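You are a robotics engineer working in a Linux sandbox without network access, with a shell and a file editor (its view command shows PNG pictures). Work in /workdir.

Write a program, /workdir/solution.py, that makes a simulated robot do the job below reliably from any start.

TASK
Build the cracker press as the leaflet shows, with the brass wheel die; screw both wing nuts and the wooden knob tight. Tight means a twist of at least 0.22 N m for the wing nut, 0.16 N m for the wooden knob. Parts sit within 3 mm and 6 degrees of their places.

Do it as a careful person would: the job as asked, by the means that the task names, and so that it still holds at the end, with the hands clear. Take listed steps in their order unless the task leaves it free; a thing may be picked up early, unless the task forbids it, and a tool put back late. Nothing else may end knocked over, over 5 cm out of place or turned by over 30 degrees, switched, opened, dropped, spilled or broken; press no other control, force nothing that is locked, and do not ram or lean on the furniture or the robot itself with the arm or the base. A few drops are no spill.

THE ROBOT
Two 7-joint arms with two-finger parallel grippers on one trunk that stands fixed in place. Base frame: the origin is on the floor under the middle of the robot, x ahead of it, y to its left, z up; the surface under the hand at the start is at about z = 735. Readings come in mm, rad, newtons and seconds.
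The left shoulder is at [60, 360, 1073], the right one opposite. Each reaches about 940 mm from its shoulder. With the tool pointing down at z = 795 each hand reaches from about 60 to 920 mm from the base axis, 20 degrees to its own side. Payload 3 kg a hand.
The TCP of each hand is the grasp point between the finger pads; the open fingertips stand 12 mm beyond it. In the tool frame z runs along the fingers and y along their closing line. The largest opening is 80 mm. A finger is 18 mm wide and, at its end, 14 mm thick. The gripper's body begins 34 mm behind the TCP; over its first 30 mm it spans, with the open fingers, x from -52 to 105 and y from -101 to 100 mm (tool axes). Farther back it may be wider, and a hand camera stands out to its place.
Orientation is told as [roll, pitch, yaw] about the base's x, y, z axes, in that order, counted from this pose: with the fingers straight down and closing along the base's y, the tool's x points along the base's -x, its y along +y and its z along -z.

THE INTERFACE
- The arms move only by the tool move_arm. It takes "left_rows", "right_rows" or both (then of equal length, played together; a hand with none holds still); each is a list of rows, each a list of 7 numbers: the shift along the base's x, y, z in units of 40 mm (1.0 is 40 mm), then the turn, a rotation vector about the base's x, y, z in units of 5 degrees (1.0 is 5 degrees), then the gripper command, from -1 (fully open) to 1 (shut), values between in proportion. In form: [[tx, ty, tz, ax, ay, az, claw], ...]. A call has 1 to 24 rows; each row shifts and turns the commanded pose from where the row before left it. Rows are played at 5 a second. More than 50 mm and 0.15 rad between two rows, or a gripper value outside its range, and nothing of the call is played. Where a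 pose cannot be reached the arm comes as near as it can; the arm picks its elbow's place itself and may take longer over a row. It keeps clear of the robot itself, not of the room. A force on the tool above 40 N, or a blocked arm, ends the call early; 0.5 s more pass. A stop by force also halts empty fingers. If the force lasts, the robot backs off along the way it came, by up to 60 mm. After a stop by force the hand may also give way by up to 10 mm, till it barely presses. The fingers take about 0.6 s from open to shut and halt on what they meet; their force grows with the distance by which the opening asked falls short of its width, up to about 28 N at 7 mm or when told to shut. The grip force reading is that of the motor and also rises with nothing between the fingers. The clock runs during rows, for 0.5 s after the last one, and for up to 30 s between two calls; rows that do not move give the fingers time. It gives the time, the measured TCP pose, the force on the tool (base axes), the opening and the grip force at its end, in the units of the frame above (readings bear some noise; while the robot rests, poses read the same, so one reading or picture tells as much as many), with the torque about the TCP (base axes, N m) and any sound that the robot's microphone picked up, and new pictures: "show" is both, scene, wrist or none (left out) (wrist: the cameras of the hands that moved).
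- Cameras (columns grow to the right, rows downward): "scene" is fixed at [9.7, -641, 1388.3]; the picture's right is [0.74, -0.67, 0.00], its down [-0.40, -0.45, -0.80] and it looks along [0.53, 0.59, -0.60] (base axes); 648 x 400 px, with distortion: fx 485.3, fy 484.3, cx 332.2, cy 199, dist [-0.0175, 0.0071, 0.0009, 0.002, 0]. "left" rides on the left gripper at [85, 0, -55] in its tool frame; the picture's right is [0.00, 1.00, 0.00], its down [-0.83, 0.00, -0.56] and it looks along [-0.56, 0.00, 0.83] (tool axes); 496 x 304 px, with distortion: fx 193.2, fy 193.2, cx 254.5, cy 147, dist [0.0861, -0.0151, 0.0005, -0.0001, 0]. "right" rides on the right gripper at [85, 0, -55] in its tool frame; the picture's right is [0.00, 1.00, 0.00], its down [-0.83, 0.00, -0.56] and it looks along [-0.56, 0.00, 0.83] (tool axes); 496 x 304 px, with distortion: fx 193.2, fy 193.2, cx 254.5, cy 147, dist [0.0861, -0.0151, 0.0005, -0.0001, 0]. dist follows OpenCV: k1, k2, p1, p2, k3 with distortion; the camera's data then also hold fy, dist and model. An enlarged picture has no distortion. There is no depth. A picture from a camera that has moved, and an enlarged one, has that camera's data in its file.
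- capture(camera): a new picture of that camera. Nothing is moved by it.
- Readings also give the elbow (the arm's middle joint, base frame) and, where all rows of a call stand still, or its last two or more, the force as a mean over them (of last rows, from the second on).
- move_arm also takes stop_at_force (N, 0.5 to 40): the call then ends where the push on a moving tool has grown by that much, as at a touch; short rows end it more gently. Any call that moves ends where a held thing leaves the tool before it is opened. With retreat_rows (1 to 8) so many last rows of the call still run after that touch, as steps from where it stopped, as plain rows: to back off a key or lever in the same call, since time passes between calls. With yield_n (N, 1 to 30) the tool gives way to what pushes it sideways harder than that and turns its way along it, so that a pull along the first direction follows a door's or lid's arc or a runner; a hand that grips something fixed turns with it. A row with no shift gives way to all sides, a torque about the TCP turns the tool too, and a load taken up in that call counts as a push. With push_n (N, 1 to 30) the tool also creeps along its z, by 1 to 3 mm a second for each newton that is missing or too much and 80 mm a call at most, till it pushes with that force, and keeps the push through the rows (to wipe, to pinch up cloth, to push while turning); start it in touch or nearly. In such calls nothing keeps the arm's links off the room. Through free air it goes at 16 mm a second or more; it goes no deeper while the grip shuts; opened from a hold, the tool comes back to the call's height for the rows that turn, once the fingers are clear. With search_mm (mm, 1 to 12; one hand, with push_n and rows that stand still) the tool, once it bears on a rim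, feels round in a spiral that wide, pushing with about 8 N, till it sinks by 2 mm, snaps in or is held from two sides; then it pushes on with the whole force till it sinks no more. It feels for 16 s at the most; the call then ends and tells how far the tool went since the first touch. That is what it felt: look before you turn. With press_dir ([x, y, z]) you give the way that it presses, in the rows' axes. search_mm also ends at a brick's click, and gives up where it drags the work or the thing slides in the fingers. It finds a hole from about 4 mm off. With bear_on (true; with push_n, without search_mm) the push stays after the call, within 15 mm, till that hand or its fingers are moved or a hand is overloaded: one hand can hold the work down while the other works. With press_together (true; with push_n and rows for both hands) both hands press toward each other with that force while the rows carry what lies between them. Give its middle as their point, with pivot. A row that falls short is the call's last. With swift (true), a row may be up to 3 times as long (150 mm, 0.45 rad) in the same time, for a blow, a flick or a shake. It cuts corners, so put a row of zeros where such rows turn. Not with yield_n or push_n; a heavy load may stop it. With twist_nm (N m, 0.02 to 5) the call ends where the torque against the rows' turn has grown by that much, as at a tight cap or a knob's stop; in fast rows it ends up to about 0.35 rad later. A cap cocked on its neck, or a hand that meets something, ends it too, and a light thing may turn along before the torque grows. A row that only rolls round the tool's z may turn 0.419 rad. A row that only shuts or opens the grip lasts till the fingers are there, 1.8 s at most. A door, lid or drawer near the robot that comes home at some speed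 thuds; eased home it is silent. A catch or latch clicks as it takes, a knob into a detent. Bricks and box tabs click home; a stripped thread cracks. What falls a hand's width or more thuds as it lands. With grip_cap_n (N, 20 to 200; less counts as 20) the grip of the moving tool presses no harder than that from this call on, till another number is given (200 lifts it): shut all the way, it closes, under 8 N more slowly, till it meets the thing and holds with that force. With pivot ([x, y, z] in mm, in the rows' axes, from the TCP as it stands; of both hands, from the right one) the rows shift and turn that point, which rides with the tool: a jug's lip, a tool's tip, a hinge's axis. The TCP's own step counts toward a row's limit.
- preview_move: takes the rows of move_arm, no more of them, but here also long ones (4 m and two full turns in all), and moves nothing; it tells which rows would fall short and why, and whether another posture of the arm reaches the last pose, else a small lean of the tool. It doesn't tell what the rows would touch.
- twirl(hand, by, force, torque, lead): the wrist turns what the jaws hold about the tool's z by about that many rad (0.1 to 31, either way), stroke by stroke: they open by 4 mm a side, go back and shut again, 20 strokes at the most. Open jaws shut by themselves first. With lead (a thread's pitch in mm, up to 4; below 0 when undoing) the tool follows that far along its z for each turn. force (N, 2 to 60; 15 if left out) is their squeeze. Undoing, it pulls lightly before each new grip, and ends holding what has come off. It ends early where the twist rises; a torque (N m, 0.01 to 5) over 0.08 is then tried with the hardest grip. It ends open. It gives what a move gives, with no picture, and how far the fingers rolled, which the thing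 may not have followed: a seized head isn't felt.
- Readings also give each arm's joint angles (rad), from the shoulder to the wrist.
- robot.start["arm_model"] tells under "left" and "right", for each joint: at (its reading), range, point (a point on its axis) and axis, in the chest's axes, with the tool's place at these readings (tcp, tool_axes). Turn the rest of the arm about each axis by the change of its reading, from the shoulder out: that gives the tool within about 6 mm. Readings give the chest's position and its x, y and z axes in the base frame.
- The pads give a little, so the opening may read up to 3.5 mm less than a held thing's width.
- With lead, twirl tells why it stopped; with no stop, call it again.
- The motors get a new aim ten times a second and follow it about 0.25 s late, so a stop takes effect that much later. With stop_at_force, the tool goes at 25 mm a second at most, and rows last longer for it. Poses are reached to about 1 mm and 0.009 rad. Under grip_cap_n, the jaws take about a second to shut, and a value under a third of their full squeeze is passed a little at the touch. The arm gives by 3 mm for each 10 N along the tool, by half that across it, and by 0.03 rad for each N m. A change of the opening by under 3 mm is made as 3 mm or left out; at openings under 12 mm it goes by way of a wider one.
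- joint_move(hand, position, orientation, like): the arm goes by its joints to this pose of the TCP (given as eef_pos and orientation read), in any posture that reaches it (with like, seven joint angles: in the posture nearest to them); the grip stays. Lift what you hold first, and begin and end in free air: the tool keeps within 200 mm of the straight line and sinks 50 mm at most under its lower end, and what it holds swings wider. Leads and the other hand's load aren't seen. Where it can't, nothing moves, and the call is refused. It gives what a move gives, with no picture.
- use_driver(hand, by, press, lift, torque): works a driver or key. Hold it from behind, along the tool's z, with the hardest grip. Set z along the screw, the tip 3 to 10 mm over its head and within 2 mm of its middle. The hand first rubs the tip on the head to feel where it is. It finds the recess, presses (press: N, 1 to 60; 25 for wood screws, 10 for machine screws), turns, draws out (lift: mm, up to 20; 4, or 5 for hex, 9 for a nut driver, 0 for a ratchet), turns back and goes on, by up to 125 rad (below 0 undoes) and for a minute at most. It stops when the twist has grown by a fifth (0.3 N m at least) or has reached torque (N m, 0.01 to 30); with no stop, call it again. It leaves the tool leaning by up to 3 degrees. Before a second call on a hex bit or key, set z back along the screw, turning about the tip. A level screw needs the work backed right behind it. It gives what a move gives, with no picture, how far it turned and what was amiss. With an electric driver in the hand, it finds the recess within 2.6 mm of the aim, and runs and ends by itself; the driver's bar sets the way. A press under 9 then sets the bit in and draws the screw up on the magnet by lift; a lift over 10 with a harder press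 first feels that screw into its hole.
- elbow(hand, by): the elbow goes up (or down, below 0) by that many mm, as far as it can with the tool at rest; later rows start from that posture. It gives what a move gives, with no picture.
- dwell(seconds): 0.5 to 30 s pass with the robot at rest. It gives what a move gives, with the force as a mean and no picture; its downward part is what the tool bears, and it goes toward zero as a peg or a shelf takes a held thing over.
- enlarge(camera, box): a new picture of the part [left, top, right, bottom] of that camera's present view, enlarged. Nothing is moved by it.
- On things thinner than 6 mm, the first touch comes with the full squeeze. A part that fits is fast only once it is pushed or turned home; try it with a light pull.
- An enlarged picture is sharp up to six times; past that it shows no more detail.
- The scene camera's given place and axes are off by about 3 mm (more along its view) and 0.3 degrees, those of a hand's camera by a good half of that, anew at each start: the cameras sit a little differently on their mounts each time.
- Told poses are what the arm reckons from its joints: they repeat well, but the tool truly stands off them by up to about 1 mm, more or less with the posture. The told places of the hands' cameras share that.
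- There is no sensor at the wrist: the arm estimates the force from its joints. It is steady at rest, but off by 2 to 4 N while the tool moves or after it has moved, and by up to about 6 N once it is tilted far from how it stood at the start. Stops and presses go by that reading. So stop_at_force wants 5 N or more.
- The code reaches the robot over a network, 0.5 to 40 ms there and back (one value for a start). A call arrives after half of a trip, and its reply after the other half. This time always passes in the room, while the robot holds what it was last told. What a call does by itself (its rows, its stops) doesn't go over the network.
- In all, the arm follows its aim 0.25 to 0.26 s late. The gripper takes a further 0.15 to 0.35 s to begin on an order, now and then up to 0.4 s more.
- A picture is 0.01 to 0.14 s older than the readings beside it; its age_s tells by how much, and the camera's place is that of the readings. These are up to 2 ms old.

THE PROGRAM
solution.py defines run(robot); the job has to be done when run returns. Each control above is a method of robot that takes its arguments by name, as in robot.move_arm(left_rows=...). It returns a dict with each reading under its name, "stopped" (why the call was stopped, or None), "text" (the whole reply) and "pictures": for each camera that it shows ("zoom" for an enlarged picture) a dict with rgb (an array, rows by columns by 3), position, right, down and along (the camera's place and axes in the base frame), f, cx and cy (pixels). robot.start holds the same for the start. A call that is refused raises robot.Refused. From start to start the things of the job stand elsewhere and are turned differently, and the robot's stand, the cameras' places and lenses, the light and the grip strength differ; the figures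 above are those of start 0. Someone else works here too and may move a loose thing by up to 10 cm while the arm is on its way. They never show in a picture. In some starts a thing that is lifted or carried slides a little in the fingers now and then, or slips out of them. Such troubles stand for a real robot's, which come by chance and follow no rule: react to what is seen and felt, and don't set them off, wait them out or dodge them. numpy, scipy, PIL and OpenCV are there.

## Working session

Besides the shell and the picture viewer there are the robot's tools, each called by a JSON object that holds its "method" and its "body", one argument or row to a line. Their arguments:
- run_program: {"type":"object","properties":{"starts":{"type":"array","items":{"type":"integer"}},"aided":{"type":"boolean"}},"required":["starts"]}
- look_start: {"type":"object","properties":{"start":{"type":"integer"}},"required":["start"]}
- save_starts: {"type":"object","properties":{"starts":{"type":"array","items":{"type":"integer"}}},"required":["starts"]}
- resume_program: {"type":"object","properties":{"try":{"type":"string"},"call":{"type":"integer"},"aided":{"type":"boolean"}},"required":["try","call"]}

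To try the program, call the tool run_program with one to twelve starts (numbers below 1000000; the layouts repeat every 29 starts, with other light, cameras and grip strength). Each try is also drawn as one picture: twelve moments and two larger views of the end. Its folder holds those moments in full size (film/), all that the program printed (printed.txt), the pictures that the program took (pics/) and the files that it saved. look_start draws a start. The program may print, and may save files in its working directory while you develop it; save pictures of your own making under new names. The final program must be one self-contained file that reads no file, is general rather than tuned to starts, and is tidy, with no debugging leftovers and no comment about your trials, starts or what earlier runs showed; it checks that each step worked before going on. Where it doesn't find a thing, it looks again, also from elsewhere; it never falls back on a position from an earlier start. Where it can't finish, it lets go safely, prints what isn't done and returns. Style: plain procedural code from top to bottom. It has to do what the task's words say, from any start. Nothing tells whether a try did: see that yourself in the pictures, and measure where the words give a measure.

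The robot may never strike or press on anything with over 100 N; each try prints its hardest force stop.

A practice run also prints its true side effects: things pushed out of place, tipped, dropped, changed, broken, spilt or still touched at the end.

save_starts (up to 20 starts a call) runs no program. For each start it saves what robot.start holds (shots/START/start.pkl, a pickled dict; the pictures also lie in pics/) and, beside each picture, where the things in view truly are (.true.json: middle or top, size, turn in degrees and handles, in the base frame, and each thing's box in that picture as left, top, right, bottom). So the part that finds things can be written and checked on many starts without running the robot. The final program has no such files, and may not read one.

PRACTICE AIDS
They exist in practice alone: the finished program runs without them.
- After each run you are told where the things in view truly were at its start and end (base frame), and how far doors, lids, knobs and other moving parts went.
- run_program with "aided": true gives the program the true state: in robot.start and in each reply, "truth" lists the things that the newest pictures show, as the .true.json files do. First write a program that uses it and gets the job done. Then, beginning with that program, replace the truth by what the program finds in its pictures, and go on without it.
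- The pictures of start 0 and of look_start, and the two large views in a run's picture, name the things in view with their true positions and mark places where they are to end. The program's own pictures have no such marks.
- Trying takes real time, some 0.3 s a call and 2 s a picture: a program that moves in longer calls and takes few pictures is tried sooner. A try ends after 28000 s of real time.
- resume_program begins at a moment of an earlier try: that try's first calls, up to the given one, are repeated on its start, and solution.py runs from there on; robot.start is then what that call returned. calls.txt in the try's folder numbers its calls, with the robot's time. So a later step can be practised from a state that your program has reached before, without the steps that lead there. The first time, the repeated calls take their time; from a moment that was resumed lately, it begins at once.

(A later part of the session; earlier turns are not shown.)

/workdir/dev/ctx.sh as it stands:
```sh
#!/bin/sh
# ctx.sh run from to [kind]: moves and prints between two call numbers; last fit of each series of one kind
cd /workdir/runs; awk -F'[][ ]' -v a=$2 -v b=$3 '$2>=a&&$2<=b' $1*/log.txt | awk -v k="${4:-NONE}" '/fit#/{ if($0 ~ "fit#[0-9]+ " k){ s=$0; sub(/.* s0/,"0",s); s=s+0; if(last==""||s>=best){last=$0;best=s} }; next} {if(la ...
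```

```bash
cd /workdir/dev; cp ../runs/037_start66/solution.py /tmp/x.py; a=$(grep "checkpoint 10 " ../runs/037_start66/log.txt | awk -F'[][ ]' '{print $2}'); ./ctx.sh 037_start66 $a 480 nut 170 | grep -v "look_at_seat\|find nut" | head -120
```

```text
[395 723s] fit#667 nut [125] (664.4 -47.1 909.2 h-28.0 t0.0) moved [-0.7 -0.7  0.2] s0.84 err [ 0.4 -1.1 -0.3] yaw 152 tilt 0
[395 723s] ==== checkpoint 10 real 1553
[395 723s] plan_put left -> (6, '(574.5 -201.2 749.3 h90.0 t88.8)') cpu 2.4
[395 723s] plan_shift -> ('left', '(5.0 15.0 6.3 y180.0 t88.8)', 13, False) cpu 3.3
[396 729s]    mv l 9 (553.2 -203.6 987.1 y-54.4 t0.1) w25.2 q7 3   
[397 729s] fit#684 nut [126] (550.0 -210.6 749.3 h127.9 t88.6) moved [-1.1  0.   0. ] s0.60 err [ 0.3 -1.2  0.6] yaw 129 tilt 90
[398 734s]    mv l 13 (553.0 -203.4 798.1 y-54.4 t0.1) w25.2 q7 5   
[399 734s] fit#710 nut [127] (551.0 -210.7 748.1 h129.3 t88.5) moved [-0.9 -0.  -1. ] s0.83 err [ 1.2 -1.1 -0.6] yaw 129 tilt 90
[400 739s]    mv l 3 (552.1 -202.1 777.9 y-51.1 t0.5) w25.2 q7 8   
[401 740s]    mv l 3 (552.4 -201.7 764.4 y-51.1 t0.5) w25.2 q7 8 {7.0}  
[402 741s]    mv l 1 (552.4 -201.7 764.5 y-51.1 t0.5) w11.6 q7 8   
[403 743s]    mv l 4 (552.5 -202.5 794.3 y-51.1 t0.5) w11.6 q7 9 {25}  
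[404 743s] fit#724 nut [128] (550.7 -209.1 780.2 h128.6 t88.2) moved [ 1.2  0.3 -1.3] s0.86 err [-0.1  0.4  1.5] yaw 128 tilt 89
[404 743s] plan_put left -> (6, '(574.5 -201.1 749.3 h89.7 t88.7)') cpu 2.7
[405 750s]    mv l 15 (579.6 -197.3 923.4 y-89.7 t0.1) w11.6 q7 -32   
[406 752s]    mv l 12 (579.4 -197.8 794.3 y-90.1 t0.2) w11.6 q7 -32   
[407 754s]    mv l 6 (580.6 -198.0 771.7 y-90.1 t0.2) w11.6 q7 -32 {7.0}  
[408 756s]    mv l 5 (580.4 -197.1 764.3 y-90.1 t0.5) w11.6 q7 -32 {7.0}  
[409 757s]    mv l 1 (580.4 -197.1 764.3 y-90.1 t0.5) w23.5 q7 -32   
[410 759s]    mv l 6 (580.3 -197.2 802.3 y-90.1 t0.5) w23.5 q7 -32   
[410 759s] plan_put right -> ((4.8), '(585.0 -176.2 745.0 h45.0 t14.0)') cpu 19.8
[410 759s] plan_shift -> ('right', '(0.0 6.9 12.2 y90.0 t64.0)', 37, True) cpu 20.8
[411 785s]    mv l 23 (459.5 430.3 1029.6 y0.1 t0.2) w23.5 q7 -12   
[412 791s]    mv r 24 (577.5 -218.8 914.8 y165.4 t22.7) w50.0 q7 -125   
[413 792s]    mv r 3 (587.2 -200.6 914.6 y179.6 t24.6) w50.0 q7 -136   
[414 792s] fit#740 nut [129] (574.9 -197.7 749.2 h86.7 t88.8) moved [ 0.2 -0.7 -0. ] s0.59 err [ 0.4  0.7 -0.6] yaw 88 tilt 90
[415 795s]    mv r 9 (587.5 -197.5 796.1 y176.9 t25.0) w50.0 q7 -133   
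[416 795s] fit#770 nut [130] (574.1 -197.7 749.4 h86.5 t89.0) moved [0.  0.4 0.2] s0.82 err [-0.4  0.7 -0.4] yaw 88 tilt 90
[417 799s]    mv r 3 (586.8 -198.1 775.3 y177.0 t24.8) w50.0 q7 -133   
[418 801s]    mv r 4 (586.7 -198.2 757.4 y177.0 t24.8) w50.0 q7 -133 {7.0}  
[419 802s]    mv r 1 (586.6 -198.2 757.3 y177.0 t24.8) w34.7 q7 -133   
[420 804s]    mv r 4 (586.5 -198.0 787.0 y177.0 t24.8) w34.7 q7 -133 {25}  
[421 804s] fit#784 nut [131] (574.4 -197.7 779.7 h87.1 t89.7) moved [-0.4  0.3 -0.3] s0.83 err [ 0.9 -0.2  0.8] yaw 89 tilt 90
[421 804s] plan_put right -> ((4.9), '(660.0 198.8 743.3 h60.7 t16.0)') cpu 16.5
[422 825s]    mv r 19 (633.4 67.4 982.8 y171.5 t24.1) w34.3 q7 -93   
[422 825s] PRINT nut: the right hand was stopped: the pose is out of its reach
[422 825s] plan_put right -> ((4.9), '(660.0 198.8 743.3 h60.7 t16.0)') cpu 11.5
[423 837s]    mv r 8 (633.6 67.1 982.6 y171.5 t24.0) w34.3 q7 -93   
[423 837s] PRINT nut: the right hand was stopped: the pose is out of its reach
[423 837s] plan_put right -> ((4.9), '(660.0 198.8 743.3 h60.7 t16.0)') cpu 11.3
[424 849s]    mv r 8 (633.5 67.2 982.6 y171.5 t24.0) w34.3 q7 -93   
[424 849s] PRINT nut: the right hand was stopped: the pose is out of its reach
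[424 849s] plan_put right -> ((4.9), '(660.0 198.8 743.3 h60.7 t16.0)') cpu 11.8
[425 862s]    mv r 8 (633.5 67.1 982.6 y171.5 t24.0) w34.3 q7 -93   
[425 862s] PRINT nut: the right hand was stopped: the pose is out of its reach
[425 862s] plan_put right -> ((4.9), '(660.0 198.8 743.3 h60.7 t16.0)') cpu 12.0
[426 875s]    mv r 8 (633.5 67.1 982.6 y171.5 t24.0) w34.3 q7 -93   
[426 875s] PRINT nut: the right hand was stopped: the pose is out of its reach
[426 875s] plan_put right -> ((4.9), '(660.0 198.8 743.3 h60.7 t16.0)') cpu 11.2
[427 887s]    mv r 8 (633.6 67.1 982.6 y171.5 t24.0) w34.3 q7 -93   
[427 887s] PRINT nut: the right hand was stopped: the pose is out of its reach
[427 887s] plan_put right -> ((4.9), '(660.0 198.8 743.3 h60.7 t16.0)') cpu 10.6
[428 899s]    mv r 8 (633.5 67.2 982.6 y171.5 t24.0) w34.3 q7 -93   
[428 899s] PRINT nut: the right hand was stopped: the pose is out of its reach
[428 899s] plan_put right -> ((4.9), '(660.0 198.8 743.3 h60.7 t16.0)') cpu 9.9
[429 910s]    mv r 8 (633.5 67.1 982.6 y171.5 t24.0) w34.3 q7 -93   
[429 910s] PRINT nut: the right hand was stopped: the pose is out of its reach
[429 910s] plan_put right -> ((4.9), '(660.0 198.8 743.3 h60.7 t16.0)') cpu 10.0
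[430 920s]    mv r 8 (633.5 67.1 982.6 y171.5 t24.0) w34.3 q7 -93   
[430 920s] PRINT nut: the right hand was stopped: the pose is out of its reach
[430 920s] plan_put right -> ((4.9), '(660.0 198.8 743.3 h60.7 t16.0)') cpu 9.9
[431 931s]    mv r 8 (633.6 67.1 982.6 y171.5 t24.0) w34.3 q7 -93   
[431 931s] PRINT nut: the right hand was stopped: the pose is out of its reach
[431 931s] plan_put right -> ((4.9), '(660.0 198.8 743.3 h60.7 t16.0)') cpu 10.3
[432 942s]    mv r 8 (633.5 67.1 982.7 y171.5 t24.0) w0.0 q7 -93  STOP the held thing left the tool; the commanded pose is now the measured o thud, thud
[432 942s] PRINT nut: the nut slipped out of the fingers
[433 943s]    mv r 1 (633.5 67.2 982.7 y171.5 t24.0) w11.9 q7 -93   
[434 945s]    mv r 6 (635.2 65.4 1015.1 y171.5 t24.0) w11.9 q7 -94   
[435 950s]    mv r 24 (467.0 -408.2 1033.6 y6.5 t1.0) w11.9 q7 34   
[436 951s]    mv r 2 (459.3 -429.4 1033.0 y-0.2 t0.1) w11.9 q7 38   
[437 956s]    mv l 16 (638.7 106.8 1020.0 y-102.1 t15.1) w79.9 q7 -62   
[439 958s]    mv l 12 (595.0 85.5 1019.7 y-27.0 t15.1) w79.9 q7 4   
[441 962s]    mv l 12 (603.8 38.0 1020.4 y47.7 t15.4) w79.9 q7 70   
[442 962s] fit#798 nut [132, 133, 134] (691.5 65.0 909.1 h178.2 t0.0) moved [0.9 2.3 0.1] s0.21 err [ 27.5 111.   -0.4] yaw 152 tilt 0
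[442 962s] fit#811 nut [132, 133, 134] (689.4 66.0 923.3 h167.9 t0.0) moved [ 2.  -2.9  2.3] s0.22 err [ 25.4 112.   13.8] yaw 152 tilt 0
[442 962s] find_anyhow -> ('(576.6 7.8 743.4 h20.2 t90.2)', (0.4997948849266979)) cpu 10.7
[443 976s]    mv l 13 (459.3 430.5 1030.2 y-0.1 t0.2) w79.9 q7 -7   
[444 980s]    mv r 14 (549.3 24.4 1020.3 y-40.6 t15.0) w79.9 q7 104   
[446 983s]    mv r 13 (547.8 -24.6 1020.1 y34.2 t15.1) w79.9 q7 33   
[448 986s]    mv r 13 (593.8 -39.9 1020.1 y109.7 t14.9) w79.9 q7 -40   
[449 986s] fit#822 nut [135, 136, 137] (690.7 62.7 909.0 h-123.2 t0.0) moved [0. 0. 0.] s0.00 err [ 26.7 108.7  -0.5] yaw 152 tilt 0
[449 986s] fit#834 nut [135, 136, 137] (690.7 62.7 921.0 h-133.2 t0.0) moved [0. 0. 0.] s0.00 err [ 26.7 108.7  11.5] yaw 152 tilt 0
[449 986s] find_anyhow -> ('(576.7 8.2 743.3 h20.7 t90.1)', (0.6228459465751323)) cpu 6.9
[449 986s] plan_put left -> (6, '(592.4 81.3 743.3 h-45.0 t90.1)') cpu 0.7
[449 986s] plan_shift -> ('left', '(0.0 15.0 6.0 y-180.0 t90.1)', 13, False) cpu 0.9
[450 998s]    mv r 17 (460.4 -429.8 1033.3 y-0.3 t0.3) w79.9 q7 37   
[451 1002s]    mv l 15 (578.8 2.7 912.1 y5.5 t0.1) w25.8 q7 45   
[452 1002s] fit#839 nut [138] (577.0 7.7 743.8 h20.5 t90.1) moved [ 0.1 -0.6  0.5] s0.48 err [ 0.7 -0.1 -0.3] yaw -160 tilt 90
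[453 1005s]    mv l 9 (578.9 2.8 789.5 y5.5 t0.2) w25.8 q7 47   
[454 1005s] fit#888 nut [139] (577.5 8.3 743.3 h19.7 t90.3) moved [-0.5  0.1 -0. ] s0.72 err [ 1.   0.4 -0.7] yaw -160 tilt 90
[455 1008s]    mv l 3 (579.4 2.8 769.1 y5.0 t0.3) w25.8 q7 47   
[456 1009s]    mv l 3 (579.5 2.6 758.3 y5.0 t0.3) w25.8 q7 47 {7.0}  
[457 1010s]    mv l 1 (579.6 2.5 758.5 y5.0 t0.3) w12.6 q7 47   
[458 1012s]    mv l 4 (579.5 2.6 788.5 y5.1 t0.3) w12.6 q7 46 {25}  
[459 1012s] fit#906 nut [140] (578.0 7.6 774.3 h6.0 t89.6) moved [ 1.3 -1.  -5.1] s0.69 err [-0.9 -1.9  0.4] yaw -164 tilt 88
[459 1012s] plan_put left -> (6, '(592.3 81.3 743.2 h-44.4 t89.4)') cpu 0.6
[460 1022s]    mv l 14 (590.4 76.8 935.9 y-45.0 t0.2) w12.6 q7 -12   
[461 1025s]    mv l 14 (590.0 76.7 786.6 y-45.0 t0.1) w12.6 q7 -6   
[462 1027s]    mv l 6 (590.5 77.2 764.3 y-45.0 t0.1) w12.6 q7 -6 {7.0}  
[463 1029s]    mv l 5 (591.1 76.3 758.4 y-45.0 t0.0) w12.6 q7 -5 {7.0}  
[464 1030s]    mv l 1 (590.9 76.2 758.4 y-45.0 t0.1) w24.5 q7 -5   
[465 1032s]    mv l 6 (590.1 76.2 796.2 y-45.0 t0.1) w24.5 q7 -6   
[465 1032s] plan_put left -> ((6.0), '(635.0 223.8 743.0 h90.0 t14.0)') cpu 1.4
[465 1032s] plan_shift -> ('left', '(-0.0 7.1 17.7 y-90.0 t44.0)', 37, True) cpu 1.7
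[466 1038s]    mv l 21 (580.5 69.0 938.5 y-134.6 t45.5) w49.6 q7 -52   
[467 1038s] fit#1169 nut [141] (595.2 79.5 744.1 h-36.0 t89.4) moved [-0.6  0.7  1. ] s0.63 err [-1.  -1.   0.2] yaw 145 tilt 90
[468 1042s]    mv l 11 (585.3 64.8 790.4 y-126.2 t45.5) w49.6 q7 -37   
[469 1042s] fit#1198 nut [142] (595.5 79.6 742.2 h-34.9 t89.4) moved [-0. -0. -1.] s0.81 err [-0.5 -1.  -1.7] yaw 145 tilt 90
[470 1044s]    mv l 3 (585.7 62.4 781.5 y-125.6 t44.3) w49.6 q7 -32   
[470 1044s] PRINT nut: the left hand was stopped: the pose is out of its reach
[470 1044s] PRINT NOT DONE 11
[470 1044s] ==== checkpoint fail real 2118
[471 1050s]    mv l 24 (466.8 412.4 1017.4 y-9.5 t5.4) w49.6 q7 -20   
[471 1050s] PRINT withdrawing the left hand: the left hand was stopped: the pose is out of its reach
```

```bash
cd /workdir/dev; wc -l p*.py; cat p3_motion.py
```

```text
  271 p1_shapes.py
  335 p2_vision.py
  229 p3_motion.py
  165 p4_look.py
   98 p5_take.py
  255 p6_build.py
  296 p7_shift.py
   65 p8_seek.py
   81 p9_job.py
   26 plan.py
 1821 total


# ---------------------------------------------------------------- the arms

SHOULDERS = {'left': np.array([60.0, 360.0, 1073.0]), 'right': np.array([60.0, -360.0, 1073.0])}
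MID_ROLL = {'left': -45.0, 'right': 45.0}
FULL_STRETCH, FOLDED = 706.0, 250.0
FINGERTIP = 12.5
TOUCH = 7.0
# The hand behind the fingers as columns in the tool's frame: x0, x1, y0, y1 and the z of their front.
HAND_BODY = [(-21, 21, -102, 102, -34), (-29, 29, -102, 102, -50), (-53, 0, -16, 16, -43), (72, 106, -13, 13, -44),
             (0, 72, -13, 13, -60), (-44, 44, -18, 18, -105), (-38, 38, -88, 88, -110)]
FOREARM_RADIUS = 54.0


class Setback(Exception):
    """A step did not go as it should."""


def lost(thing, why):
    """Notes that a thing has to be sought anew. Gives the setback to raise."""
    thing['lost'] = True
    return Setback(f'the {thing["kind"]} {why}')


def tcp(hand):
    pose = shift(*now.reading[hand + '_eef_pos'])
    pose[:3, :3] = Rotation.from_euler('xyz', now.reading[hand + '_orientation']).as_matrix()
    return pose @ DOWN


def opening(hand):
    return now.reading[hand + '_gripper_width']


def yaw_of(tool):
    return np.degrees(np.arctan2(-tool[0, 1], tool[1, 1]))


def bearing(hand, tool):
    x, y = tool[:2, 3] - SHOULDERS[hand][:2]
    return np.degrees(np.arctan2(y, x))


def roll_of(hand, tool):
    """How far the last joint is from the middle of its range, which spans 164 degrees either way."""
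    return wrap(yaw_of(tool) - bearing(hand, tool) - MID_ROLL[hand])


def arm_frame(hand, tool):
    """The tool's frame, turned about its z so that its x points to the shoulder's side."""
    x, y, _ = apply(inverse(tool), SHOULDERS[hand])
    return tool @ turn('z', np.degrees(np.arctan2(y, x)))


def wrist(hand, tool):
    return apply(arm_frame(hand, tool), (88, 0, -207))


def stretch(hand, tool):
    return np.linalg.norm(wrist(hand, tool) - SHOULDERS[hand])


def forearm(hand, tool):
    """The middles of balls that cover the wrist and the forearm, which bulges toward the other arm."""
    joint, inward = wrist(hand, tool), -np.sign(SHOULDERS[hand][1]) * arm_frame(hand, tool)[:3, 1]
    rising = unit(unit(SHOULDERS[hand] - joint) + (0, 0, 0.2))
    return np.array([joint + s * inward + t * rising for s in (0, 45, 90) for t in (0, 60, 120)])


def hand_columns(shut, wide):
    """The columns of the whole hand, with its fingers anywhere between two openings."""
    finger = [(-9, 9, 0, 14, FINGERTIP - 1), (-10, 10, 3, 19, -4), (-10.5, 10.5, 9, 25, -13)]
    spans = [(x0, x1, *sorted((s * (shut / 2 + y0), s * (wide / 2 + y1))), z)
             for x0, x1, y0, y1, z in finger for s in SIDES]
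    return np.array(spans + HAND_BODY)


def gap_to(columns, points):
    x0, x1, y0, y1, front = columns.T[..., None]
    x, y, z = points.T
    beyond = np.array([np.maximum(x0 - x, x - x1), np.maximum(y0 - y, y - y1), z - front])
    return (np.linalg.norm(np.maximum(beyond, 0), axis=0) + np.minimum(beyond.max(0), 0)).min(initial=99)


def clearance(hand, tool, columns, points):
    """The room between points and a hand that comes to a pose along its fingers, with its wrist and forearm."""
    local, balls = apply(inverse(tool), points[points[:, 2] > tool[2, 3] - 90]), forearm(hand, tool)
    return min(gap_to(columns, local[(np.abs(local[:, :2]) < 125).all(1) & (local[:, 2] < 30)]),
               cdist(balls, points[points[:, 2] > balls[:, 2].min() - 80]).min(initial=999) - FOREARM_RADIUS)


def corners_of(columns):
    return np.array([(x, y, z) for x0, x1, y0, y1, z in columns for x in (x0, x1) for y in np.linspace(y0, y1, 5)])


def clears_floor(tool, columns, floor=None):
    """Whether the fingers stay just over a floor, or over what lies under them, and the rest of the hand a bit more."""
    corners = corners_of(columns)
    points = apply(tool, corners)
    return (points[:, 2] > (floor_at(points) if floor is None else floor) + np.where(corners[:, 2] > -30, 0.8, 4)).all()


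def way(hand, start, goal, step):
    """Poses from start to goal, at most step apart, that keep the last joint within its range."""
    spin = roll_of(hand, goal) - roll_of(hand, start) + wrap(bearing(hand, goal) - bearing(hand, start))
    swing = Rotation.from_matrix((turn('z', -spin) @ goal @ inverse(start))[:3, :3]).as_rotvec()
    stride = goal[:3, 3] - start[:3, 3]
    count = int(max(np.linalg.norm(stride) / step, np.hypot(spin, np.degrees(np.linalg.norm(swing))) / 7.5)) + 1
    poses = []
    for t in np.arange(1, count + 1) / count:
        poses.append(shift(*start[:3, 3] + t * stride) @ turn('z', t * spin))
        poses[-1][:3, :3] = poses[-1][:3, :3] @ Rotation.from_rotvec(t * swing).as_matrix() @ start[:3, :3]
    return poses


def blend(a, b, share):
    """The pose that lies a share of the way from a to b."""
    swing = Rotation.from_matrix(b[:3, :3] @ a[:3, :3].T).as_rotvec()
    pose = shift(*a[:3, 3] + share * (b - a)[:3, 3])
    pose[:3, :3] = Rotation.from_rotvec(share * swing).as_matrix() @ a[:3, :3]
    return pose


def rows_through(hand, poses):
    rows = []
    for a, b in zip([now.aim[hand]] + poses, poses):
        spin = Rotation.from_matrix(b[:3, :3] @ a[:3, :3].T).as_rotvec(degrees=True)
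        rows.append([*map(float, (b - a)[:3, 3] / 40), *map(float, spin / 5), now.claw[hand]])
    return rows


def follow_load(hand):
    """Notes where the thing in a hand now is, and whether it is still between the fingers."""
    thing = now.held.get(hand)
    if thing:
        thing['pose'] = tcp(hand) @ thing['in hand']
        if opening(hand) < thing['width'] - 4:
            del now.held[hand]
            raise lost(thing, 'slipped out of the fingers')


def play(hand, poses, **options):
    """Takes the tool through poses, a row each. Tells why it was stopped, if it was. The arm lands a little off at
    random, so its aim is taken to lie between where it was sent and where it stands."""
    for k in range(0, len(poses), 24):
        rows, goal = rows_through(hand, poses[k:k + 24]), poses[k:k + 24][-1]
        now.reading = now.robot.move_arm(**{hand + '_rows': rows}, **options)
        stopped = now.reading['stopped']
        miss = np.linalg.norm((tcp(hand) - goal)[:3, 3])
        if miss > 12 and not stopped and 'push_n' not in options:
            stopped = 'the pose is out of its reach'
        now.aim[hand] = blend(goal, tcp(hand), 1.0 if stopped or miss > 4 or 'push_n' in options else 0.4)
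        follow_load(hand)
        if stopped:
            return stopped
    return None


def move(hand, *goals, step=12.0):
    """Goes straight from goal to goal through free air and comes to rest."""
    poses = [pose for a, b in zip((now.aim[hand],) + goals, goals) for pose in way(hand, a, b, step)]
    stopped = play(hand, poses + poses[-1:])
    if stopped:
        raise Setback(f'the {hand} hand was stopped: {stopped}')


def feel(hand, goal, step=4.0, force=TOUCH):
    """Goes down toward a goal until the tool touches something. Gives the height that is left."""
    play(hand, way(hand, now.aim[hand], goal, step), stop_at_force=force)
    return tcp(hand)[2, 3] - goal[2, 3]


def claw_for(width):
    return float(np.clip(1 - width / 40, -1, 1))


def set_fingers(hand, width):
    now.claw[hand] = claw_for(width)
    play(hand, [now.aim[hand]])


def obstacles(*but):
    """Points on all that stands on the table."""
    return points_of(things_but(*but, *now.held.values()))


def within_reach(hand, tool):
    """A pose, drawn toward the shoulder if the arm cannot reach it."""
    while stretch(hand, tool) > FULL_STRETCH:
        tool = shift(*4 * unit(SHOULDERS[hand][:2] - tool[:2, 3])) @ tool
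    return tool


def travel(hand, goal):
    """Rises, crosses over all that stands on the table and stops over a goal."""
    body = corners_of(hand_columns(0, 80))
    if hand in now.held:
        body = np.vstack([body, apply(now.held[hand]['in hand'], SHAPES[now.held[hand]['kind']]['skin'])])
    tall = obstacles()
    tall = tall[tall[:, 2] > TABLE + 150]
    skyline = np.full((130, 160), TABLE + 150, np.float32)
    np.maximum.at(skyline, tuple((tall[:, :2] / 10 + (0, 80)).astype(int).T), tall[:, 2])
    skyline = cv2.dilate(skyline, np.ones((7, 7), np.uint8))
    start = now.aim[hand]
    poses = [start] + way(hand, start, goal, 40)
    needed = []
    for pose in poses:
        points = np.vstack([apply(pose, body), forearm(hand, pose) - (0, 0, FOREARM_RADIUS)])
        under = skyline[tuple(np.clip(points[:, :2] / 10 + (0, 80), 0, (129, 159)).astype(int).T)]
        needed.append(pose[2, 3] + (under + 16 - points[:, 2]).max())
    needed[0], needed[-1] = max(needed[0], start[2, 3]), max(needed[-1], goal[2, 3])
    order = np.arange(len(poses))
    heights = (np.array(needed) - 22 * np.maximum(np.abs(order - order[:, None]) - 1, 0)).max(1)
    poses = [within_reach(hand, at_height(pose, z)) for pose, z in zip(poses, heights)]
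    stopped = play(hand, way(hand, start, poses[0], 25) + poses[1:] + poses[-1:])
    if stopped:
        raise Setback(f'the {hand} hand was stopped: {stopped}')


def park(hand):
    """Takes a hand out of the other's way."""
    side = np.sign(SHOULDERS[hand][1])
    if side * tcp(hand)[1, 3] < 400 or tcp(hand)[2, 3] < 1000:
        travel(hand, shift(460, side * 430, 1030) @ DOWN)


def other_hand(hand):
    return HANDS[hand == 'left']
```

```bash
cd /workdir/dev; cat p7_shift.py
```

```text
# ---------------------------------------------------------------- making things ready to be taken

# How a thing that lies on its side is held: its width, and how far from its foot the fingertips' far corner may be.
SIDE_GRIPS = {'nut': (37, [15]), 'ring': (30, [15]), 'black spacer': (18, [42, 28]), 'white spacer': (18, [78, 50]),
              'barrel': (48, [72, 45]), 'plunger': (9.5, [105, 70, 40]), 'knob': (48, [34]), 'die': (48, [13]),
              'dish': (57, [18])}
TUBES = ('black spacer', 'white spacer', 'barrel', 'ring')
BALANCE = {'nut': 8.5, 'plunger': 40, 'knob': 27}  # the height of the centre of gravity, where it is not the middle
STEEPEST = 56
SHUT = hand_columns(0, 0)


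def slanted_grasps(kind, pose, floor):
    """Grasps with a leaning tool, each with a cocking that the closing fingers will take out, its width, and a cost
    for holding badly."""
    if tilt(pose) < 45:
        width, height, period = GRIPS[kind]
        slides, cocks = ((0, -35, 35), (0, -8, 8)) if kind == 'top plate' else ((0,), (0,))
        return [(shift(x, 0, height + abs(cock) / 3) @ spin @ DOWN @ turn('y', lean), turn('x', cock), width, abs(cock))
                for spin, lean, x, cock in product(turns_of(max(period, 15)), range(-24, 25, 8), slides, cocks)]
    width, places = SIDE_GRIPS.get(kind, (0, []))
    grasps = []
    for along, spin, lean in product(places, (-90, 90), range(-140, 141, 4)):
        corner = pose @ shift(z=along) @ turn('z', spin) @ DOWN @ turn('y', lean)
        tool = corner @ shift(-9 * np.sign(corner[:3, 0] @ pose[:3, 2]), 0, -FINGERTIP)
        lowest = apply(tool, [(9 * s, 0, FINGERTIP) for s in SIDES])[:, 2].min()
        tool = shift(z=max(corner[2, 3] - 11, floor + 0.3) - lowest) @ tool
        if kind != 'nut' or tool[:3, 2] @ pose[:3, 2] < 0.05:
            grasps.append((inverse(pose) @ tool, np.eye(4), width, (places[0] - along) / 5))
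    if kind == 'nut':
        over_boss = inverse(pose) @ shift(*apply(pose, (0, 0, 6)) + (0, 0, 15)) @ turn('z', heading(pose))
        variants = [(cock, 0) for cock in range(-30, 31, 15)] + [(0, -5), (0, 5)]
        for spin, (cock, x) in product(range(0, 360, 90), variants):
            grasps.append((over_boss @ turn('z', spin) @ DOWN @ shift(x), turn('z', cock), 16 if spin % 180 else 13,
                           abs(cock) / 5 + abs(x) / 9))
    return grasps


def can_put(tool, width):
    return tilt(tool) > 180 - STEEPEST and clears_floor(tool, hand_columns(width, width + 12), 0)


def stance(kind, in_hand, width, daring):
    """The pose, over a floor at the origin, in which a hand can stand a thing that it holds so most nearly upright.
    It leans by no more than a share, daring, of the angle at which it would topple."""
    points, tool = SHAPES[kind]['skin'], inverse(in_hand)
    foot = np.hypot(*points[points[:, 2] < 1, :2].T).max()
    axis = unit(np.cross(tool[:3, 2], (0, 0, -1)))
    for degrees in np.arange(0, daring * np.degrees(np.arctan2(foot, BALANCE.get(kind, height_of(kind) / 2))), 2):
        pose = np.eye(4)
        pose[:3, :3] = Rotation.from_rotvec(degrees * axis, degrees=True).as_matrix()
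        pose[2, 3] = -apply(pose, points)[:, 2].min()
        for gap in (0, 1, 2):
            if can_put(shift(z=gap) @ pose @ tool, width):
                return shift(z=gap) @ pose
    return None


def laid_down(kind, in_hand, width):
    """The pose, over a floor at the origin, in which a hand can let go of a thing that it cannot stand up: on its side
    if the tool can lean that far, or else as it hangs."""
    swings = [DOWN @ turn('y', lean) @ in_hand for lean in sorted(range(-24, 25, 2), key=abs)]
    pose = min(swings, key=lambda pose: (abs(tilt(pose) - LYING.get(kind, 90)) + 30 * abs(pose[2, 0])) // 4)
    pose = shift(*-middle(kind, pose)) @ pose
    pose = shift(z=-apply(pose, SHAPES[kind]['skin'])[:, 2].min()) @ pose
    while not can_put(pose @ inverse(in_hand), width):
        pose = shift(z=0.5) @ pose
    return pose


def slanted_plans(thing, pose, least=0):
    """The ways, best first, to take a thing from a pose with a slanted grasp of more than the least merit. A tube on
    its side may be taken by either end."""
    kind, plans = thing['kind'], []
    points, floor = near(obstacles(thing), pose), floor_at(middle(kind, pose))
    ends = [pose, pose @ shift(z=height_of(kind)) @ DOWN] if kind in TUBES and tilt(pose) > 45 else [pose]
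    for end in ends:
        for grasp, cock, width, cost in slanted_grasps(kind, end, floor):
            tool, columns = end @ grasp @ cock, hand_columns(width, gape(width))
            if tilt(tool) < 180 - STEEPEST or not clears_floor(tool, columns):
                continue
            for hand in HANDS:
                value = merit(hand, tool, columns, points, 180)
                if value > least:
                    standing = stance(kind, inverse(grasp), width, 0.58)
                    rank = cost + (180 - tilt(tool)) / 10 + stretch(hand, tool) / 100 - min(value, 6)
                    rank += 30 if standing is None else (tilt(standing) + standing[2, 3]) / 3
                    plans.append(SimpleNamespace(hand=hand, pose=end, grasp=grasp, cock=cock, width=width, rank=rank,
                                                 stands_up=standing is not None))
    return sorted(plans, key=lambda plan: plan.rank)


def free_spots(thing):
    """Places on and between the trays with room for a thing, the roomiest and nearest first."""
    trays = [other['pose'][:2, 3] for other in now.things if 'tray' in other['kind']]
    (x0, y0), (x1, y1) = np.min(trays, 0) - 100, np.max(trays, 0) + 100
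    spots = np.array([(x, y, floor_at((x, y, TABLE))) for x in np.arange(x0, x1, 25) for y in np.arange(y0, y1, 25)])
    room = cKDTree(obstacles(thing)[:, :2]).query(spots[:, :2])[0]
    cost = np.hypot(*(spots[:, :2] - thing['pose'][:2, 3]).T) / 10 - np.minimum(room, 55)
    return [shift(*spots[k]) for k in np.argsort(cost) if room[k] > 22]


def at_rest(pose):
    """The pose that a thing takes up when it is let go of just over the floor."""
    return unrolled(pose) if tilt(pose) > 45 else at_height(upright(pose), floor_at(pose[:3, 3]))


def plan_put(hand, thing, in_hand, width, step):
    """Where to put a thing that is held so, after the merit of that place: upright where it can be taken straight to
    its seat, or else on its side where it can be stood up."""
    kind, columns = thing['kind'], hand_columns(width, width + 12)
    standing, everything = stance(kind, in_hand, width, 0.8), obstacles(thing)
    rest = laid_down(kind, in_hand, width) if standing is None else standing
    tree, places = cKDTree(everything[:, :2]), []
    for place in free_spots(thing)[:120]:
        points, poses = near(everything, place), [place @ spin @ rest for spin in turns_of(15)]
        rated = [(merit(hand, pose @ inverse(in_hand), columns, points, 180), pose) for pose in poses
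                 if tree.query(apply(pose, SHAPES[kind]['skin'])[::7, :2])[0].min() > 8]
        for value, pose in sorted(rated, key=lambda option: -option[0])[:3:2]:
            if value > 2:
                if standing is None:
                    then = 6 * any(plan.stands_up for plan in slanted_plans(thing, at_rest(pose)))
                else:
                    then = plan_grasp(thing, step, at_rest(pose))[0]
                places.append((min(value, then), pose))
        if len(places) >= 40 or any(value > 5 for value, _ in places):
            break
    return max(places, key=lambda option: option[0], default=(0, None))


def plan_shift(thing, step):
    """A slanted plan, if there is one, after which the thing can be put where it is easier to take."""
    plans = slanted_plans(thing, thing['pose'])
    for stands_up in (True, False):
        for plan in [plan for plan in plans if plan.stands_up == stands_up][:8:2]:
            if plan_put(plan.hand, thing, inverse(plan.grasp), plan.width, step)[0] > 0:
                return plan
    return None


def set_down(hand, step):
    """Puts the held thing on a free spot."""
    thing = now.held[hand]
    pose = plan_put(hand, thing, thing['in hand'], thing['width'], step)[1]
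    if pose is None:
        raise Setback(f'there is no place to put the {thing["kind"]}')
    tool = pose @ inverse(thing['in hand'])
    travel(hand, shift(z=60) @ tool)
    move(hand, shift(z=30) @ tool)
    if feel(hand, shift(z=8) @ tool) < 1.5:
        feel(hand, shift(z=-1) @ tool, 2)
    let_go(hand)
    thing.update(pose=at_rest(pose), level=floor_at(pose[:3, 3]) - TABLE)
    move(hand, shift(z=40) @ now.aim[hand], step=10)


def relocate(thing, step):
    """Takes a thing any way it can be taken and puts it where it is easier to take. Tells whether there was a way."""
    plan = plan_shift(thing, step)
    if plan:
        thing['pose'] = plan.pose
        if grip(plan.hand, thing, plan.grasp, plan.width, plan.cock):
            lift_off(plan.hand)
            see_in_hand(plan.hand, [close_view(plan.hand, points_of([thing]), 8)])
            set_down(plan.hand, step)
    return bool(plan)


def behind(thing, course):
    """Poses in which shut fingers stand just behind a thing, to shove it along the x of a course; the best first."""
    body, centre = points_of([thing]), middle(thing['kind'], thing['pose'])
    height = max(body[:, 2].min() + 2.5, body[:, 2].max() - 34)
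    yaws = sorted(range(0, 360, 30), key=lambda yaw: yaw % 90 > 0)
    for lean, aside, yaw in product((0, -15, 15, -30, 30, -42, 42), (0, -6, 6), yaws):
        tip = shift(*centre[:2], height + abs(lean) / 6) @ course @ shift(y=aside) @ turn('z', yaw)
        tool = tip @ DOWN @ turn('y', lean) @ shift(z=-FINGERTIP)
        while (gap := gap_to(SHUT, apply(inverse(tool), body))) < 5:
            tool = shift(*(gap - 6.5) * course[:3, 0]) @ tool
        if gap_to(SHUT[:4], apply(inverse(tool), body)) < 10:
            yield tool


def atop(thing):
    """Poses in which shut fingers stand on the top plate, to drag it; the best first."""
    pose = thing['pose']
    flat = thing['kind'] == 'top plate' and tilt(pose) < 25
    for lean, x, yaw in product((0, -15, 15, -30, 30), (0, -30, 30), range(0, 360, 30)) if flat else ():
        tip = shift(*apply(pose, (x, 0, 12 + abs(lean) / 6))) @ turn('z', heading(pose) + yaw)
        yield tip @ DOWN @ turn('y', lean) @ shift(z=-FINGERTIP)


def free_run(body, tree, course):
    """How far the points of a body can go along the x of a course before they come closer to those of a tree."""
    lengths = np.arange(0, 311, 10)
    gaps = np.array([tree.query(body + length * course[:3, 0], distance_upper_bound=4)[0] for length in lengths])
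    crowding = ramp(gaps, 4, 0).sum(1)
    return lengths[crowding > 1.5 * crowding[0] + 1].min(initial=310) - 10


def plan_shove(thing, step):
    """The hand, tool pose and stride, if any, that shove or drag a thing to where it is easily taken, and whether it
    is dragged. Since one on its side may roll, the courses nearest to its axis are tried first."""
    pose, points = thing['pose'], near(obstacles(thing), thing['pose'], 600)
    tree = cKDTree(points)

    def passes(hand, tool):
        return clears_floor(tool, SHUT) and merit(hand, tool, SHUT, points, 180) > 0

    def handy(place):
        return plan_grasp(thing, step, place)[0] > 2 or slanted_plans(thing, place, 2)

    drags = [(hand, tool, True) for tool in atop(thing) for hand in HANDS if passes(hand, shift(z=-4) @ tool)]
    axis = turn('z', heading(pose) + 90 if tilt(pose) > 45 else heading(named('base')['pose']))
    for course in sorted((axis @ spin for spin in turns_of(15)), key=lambda course: -abs(course[:3, 0] @ axis[:3, 0])):
        run = free_run(points_of([thing]), tree, course)
        strides = [length * course[:3, 0] for length in (35, 50, 70, 95, 135, 185, 245, 300) if length <= run]
        stride = next((stride for stride in strides if handy(shift(*stride - 8 * unit(stride)) @ pose)), None)
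        if stride is not None:
            shoves = ((hand, tool, False) for tool in behind(thing, course) for hand in HANDS)
            for hand, tool, dragged in chain(drags, shoves):
                if all(passes(hand, shift(*share * stride) @ tool) for share in np.linspace(0, 1, 12)):
                    return hand, tool, stride, dragged
    return None


def shove(thing, step):
    """Shoves or drags a thing that cannot be gripped into the open. Tells whether there was a way."""
    plan = plan_shove(thing, step)
    if plan:
        hand, tool, stride, dragged = plan
        park(other_hand(hand))
        now.claw[hand] = claw_for(0)
        travel(hand, shift(z=60) @ tool)
        if check_around(thing, [wide_view(hand)])[1]:
            move(hand, shift(z=30) @ tool)
            if feel(hand, tool) < 3 + 5 * dragged:
                options = dict(push_n=10, press_dir=[0, 0, -1]) if dragged else dict(stop_at_force=15)
                start = now.aim[hand]
                play(hand, [start] * 8 * dragged + way(hand, start, shift(*stride) @ start, 4), **options)
                thing['pose'] = shift(*(tcp(hand) - tool)[:2, 3] - 6 * unit(stride[:2])) @ thing['pose']
                move(hand, shift(*-5 * unit(stride) * (not dragged)) @ shift(z=8 * dragged) @ now.aim[hand], step=5)
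            move(hand, shift(z=90) @ now.aim[hand])
            check_around(thing, [wide_view(hand)])
    return bool(plan)


def make_way(thing, step):
    """Moves a thing to where it is easier to take, by a shove first if the fingers keep missing it. Tells whether
    there was a way."""
    ways = relocate, shove
    if thing['misses'] > 1:
        ways, thing['misses'] = ways[::-1], 0
    return any(attempt(thing, step) for attempt in ways)


def overreach(pose):
    """How far a post of a base that stands so lies beyond an arm's reach."""
    posts = apply(pose, [(s * POST_X, 0, 0) for s in SIDES])
    return max(np.hypot(*(posts - shoulder)[:, :2].T).max() for shoulder in SHOULDERS.values()) - 765


def base_stride():
    """The shortest free way by which the base comes within reach of both arms."""
    base = named('base')
    tree, rim = cKDTree(obstacles(base)[:, :2]), apply(base['pose'], SHAPES['base']['edges'][:, :3])[:, :2]
    strides = [np.array([-x, y]) for x in range(0, 131, 5) for y in range(-60, 61, 5)]
    strides.sort(key=lambda stride: 10 * max(overreach(shift(*stride) @ base['pose']) + 4, 0) + np.hypot(*stride))
    return next(stride for stride in strides
                if not stride.any() or all(tree.query(rim + t * stride)[0].min() > 6 for t in (0.3, 0.6, 1)))


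def bring_base_near():
    """Where a post is beyond an arm's reach, slides the base toward the robot, with the fingers spread in its ring."""
    base, stride = named('base'), base_stride()
    if overreach(base['pose']) <= 0 or not stride.any():
        return
    points = near(obstacles(), base['pose'])
    points = points[points[:, 2] > TABLE + 30]
    grasps = [(hand, shift(z=18 + FINGERTIP) @ spin @ DOWN) for hand in HANDS for spin in turns_of(5)]
    hand, grasp = max(grasps, key=lambda option: merit(option[0], base['pose'] @ option[1], hand_columns(0, 36),
                                                       points, 190))
    park(other_hand(hand))
    now.claw[hand] = claw_for(10)
    travel(hand, base['pose'] @ grasp)
    if check_around(base, [wide_view(hand)])[1]:
        move(hand, shift(z=160) @ base['pose'] @ grasp, shift(z=15) @ base['pose'] @ grasp)
        if feel(hand, shift(z=-2) @ base['pose'] @ grasp, 2) < 5:
            move(hand, shift(z=0.8) @ at_height(now.aim[hand], tcp(hand)[2, 3]))
            set_fingers(hand, 32)
            move(hand, shift(*stride) @ now.aim[hand], step=5)
            set_pose(base, shift(*stride) @ base['pose'])
            set_fingers(hand, 10)
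        move(hand, shift(z=190) @ now.aim[hand], step=16)
        check_around(base, [wide_view(hand)])
```

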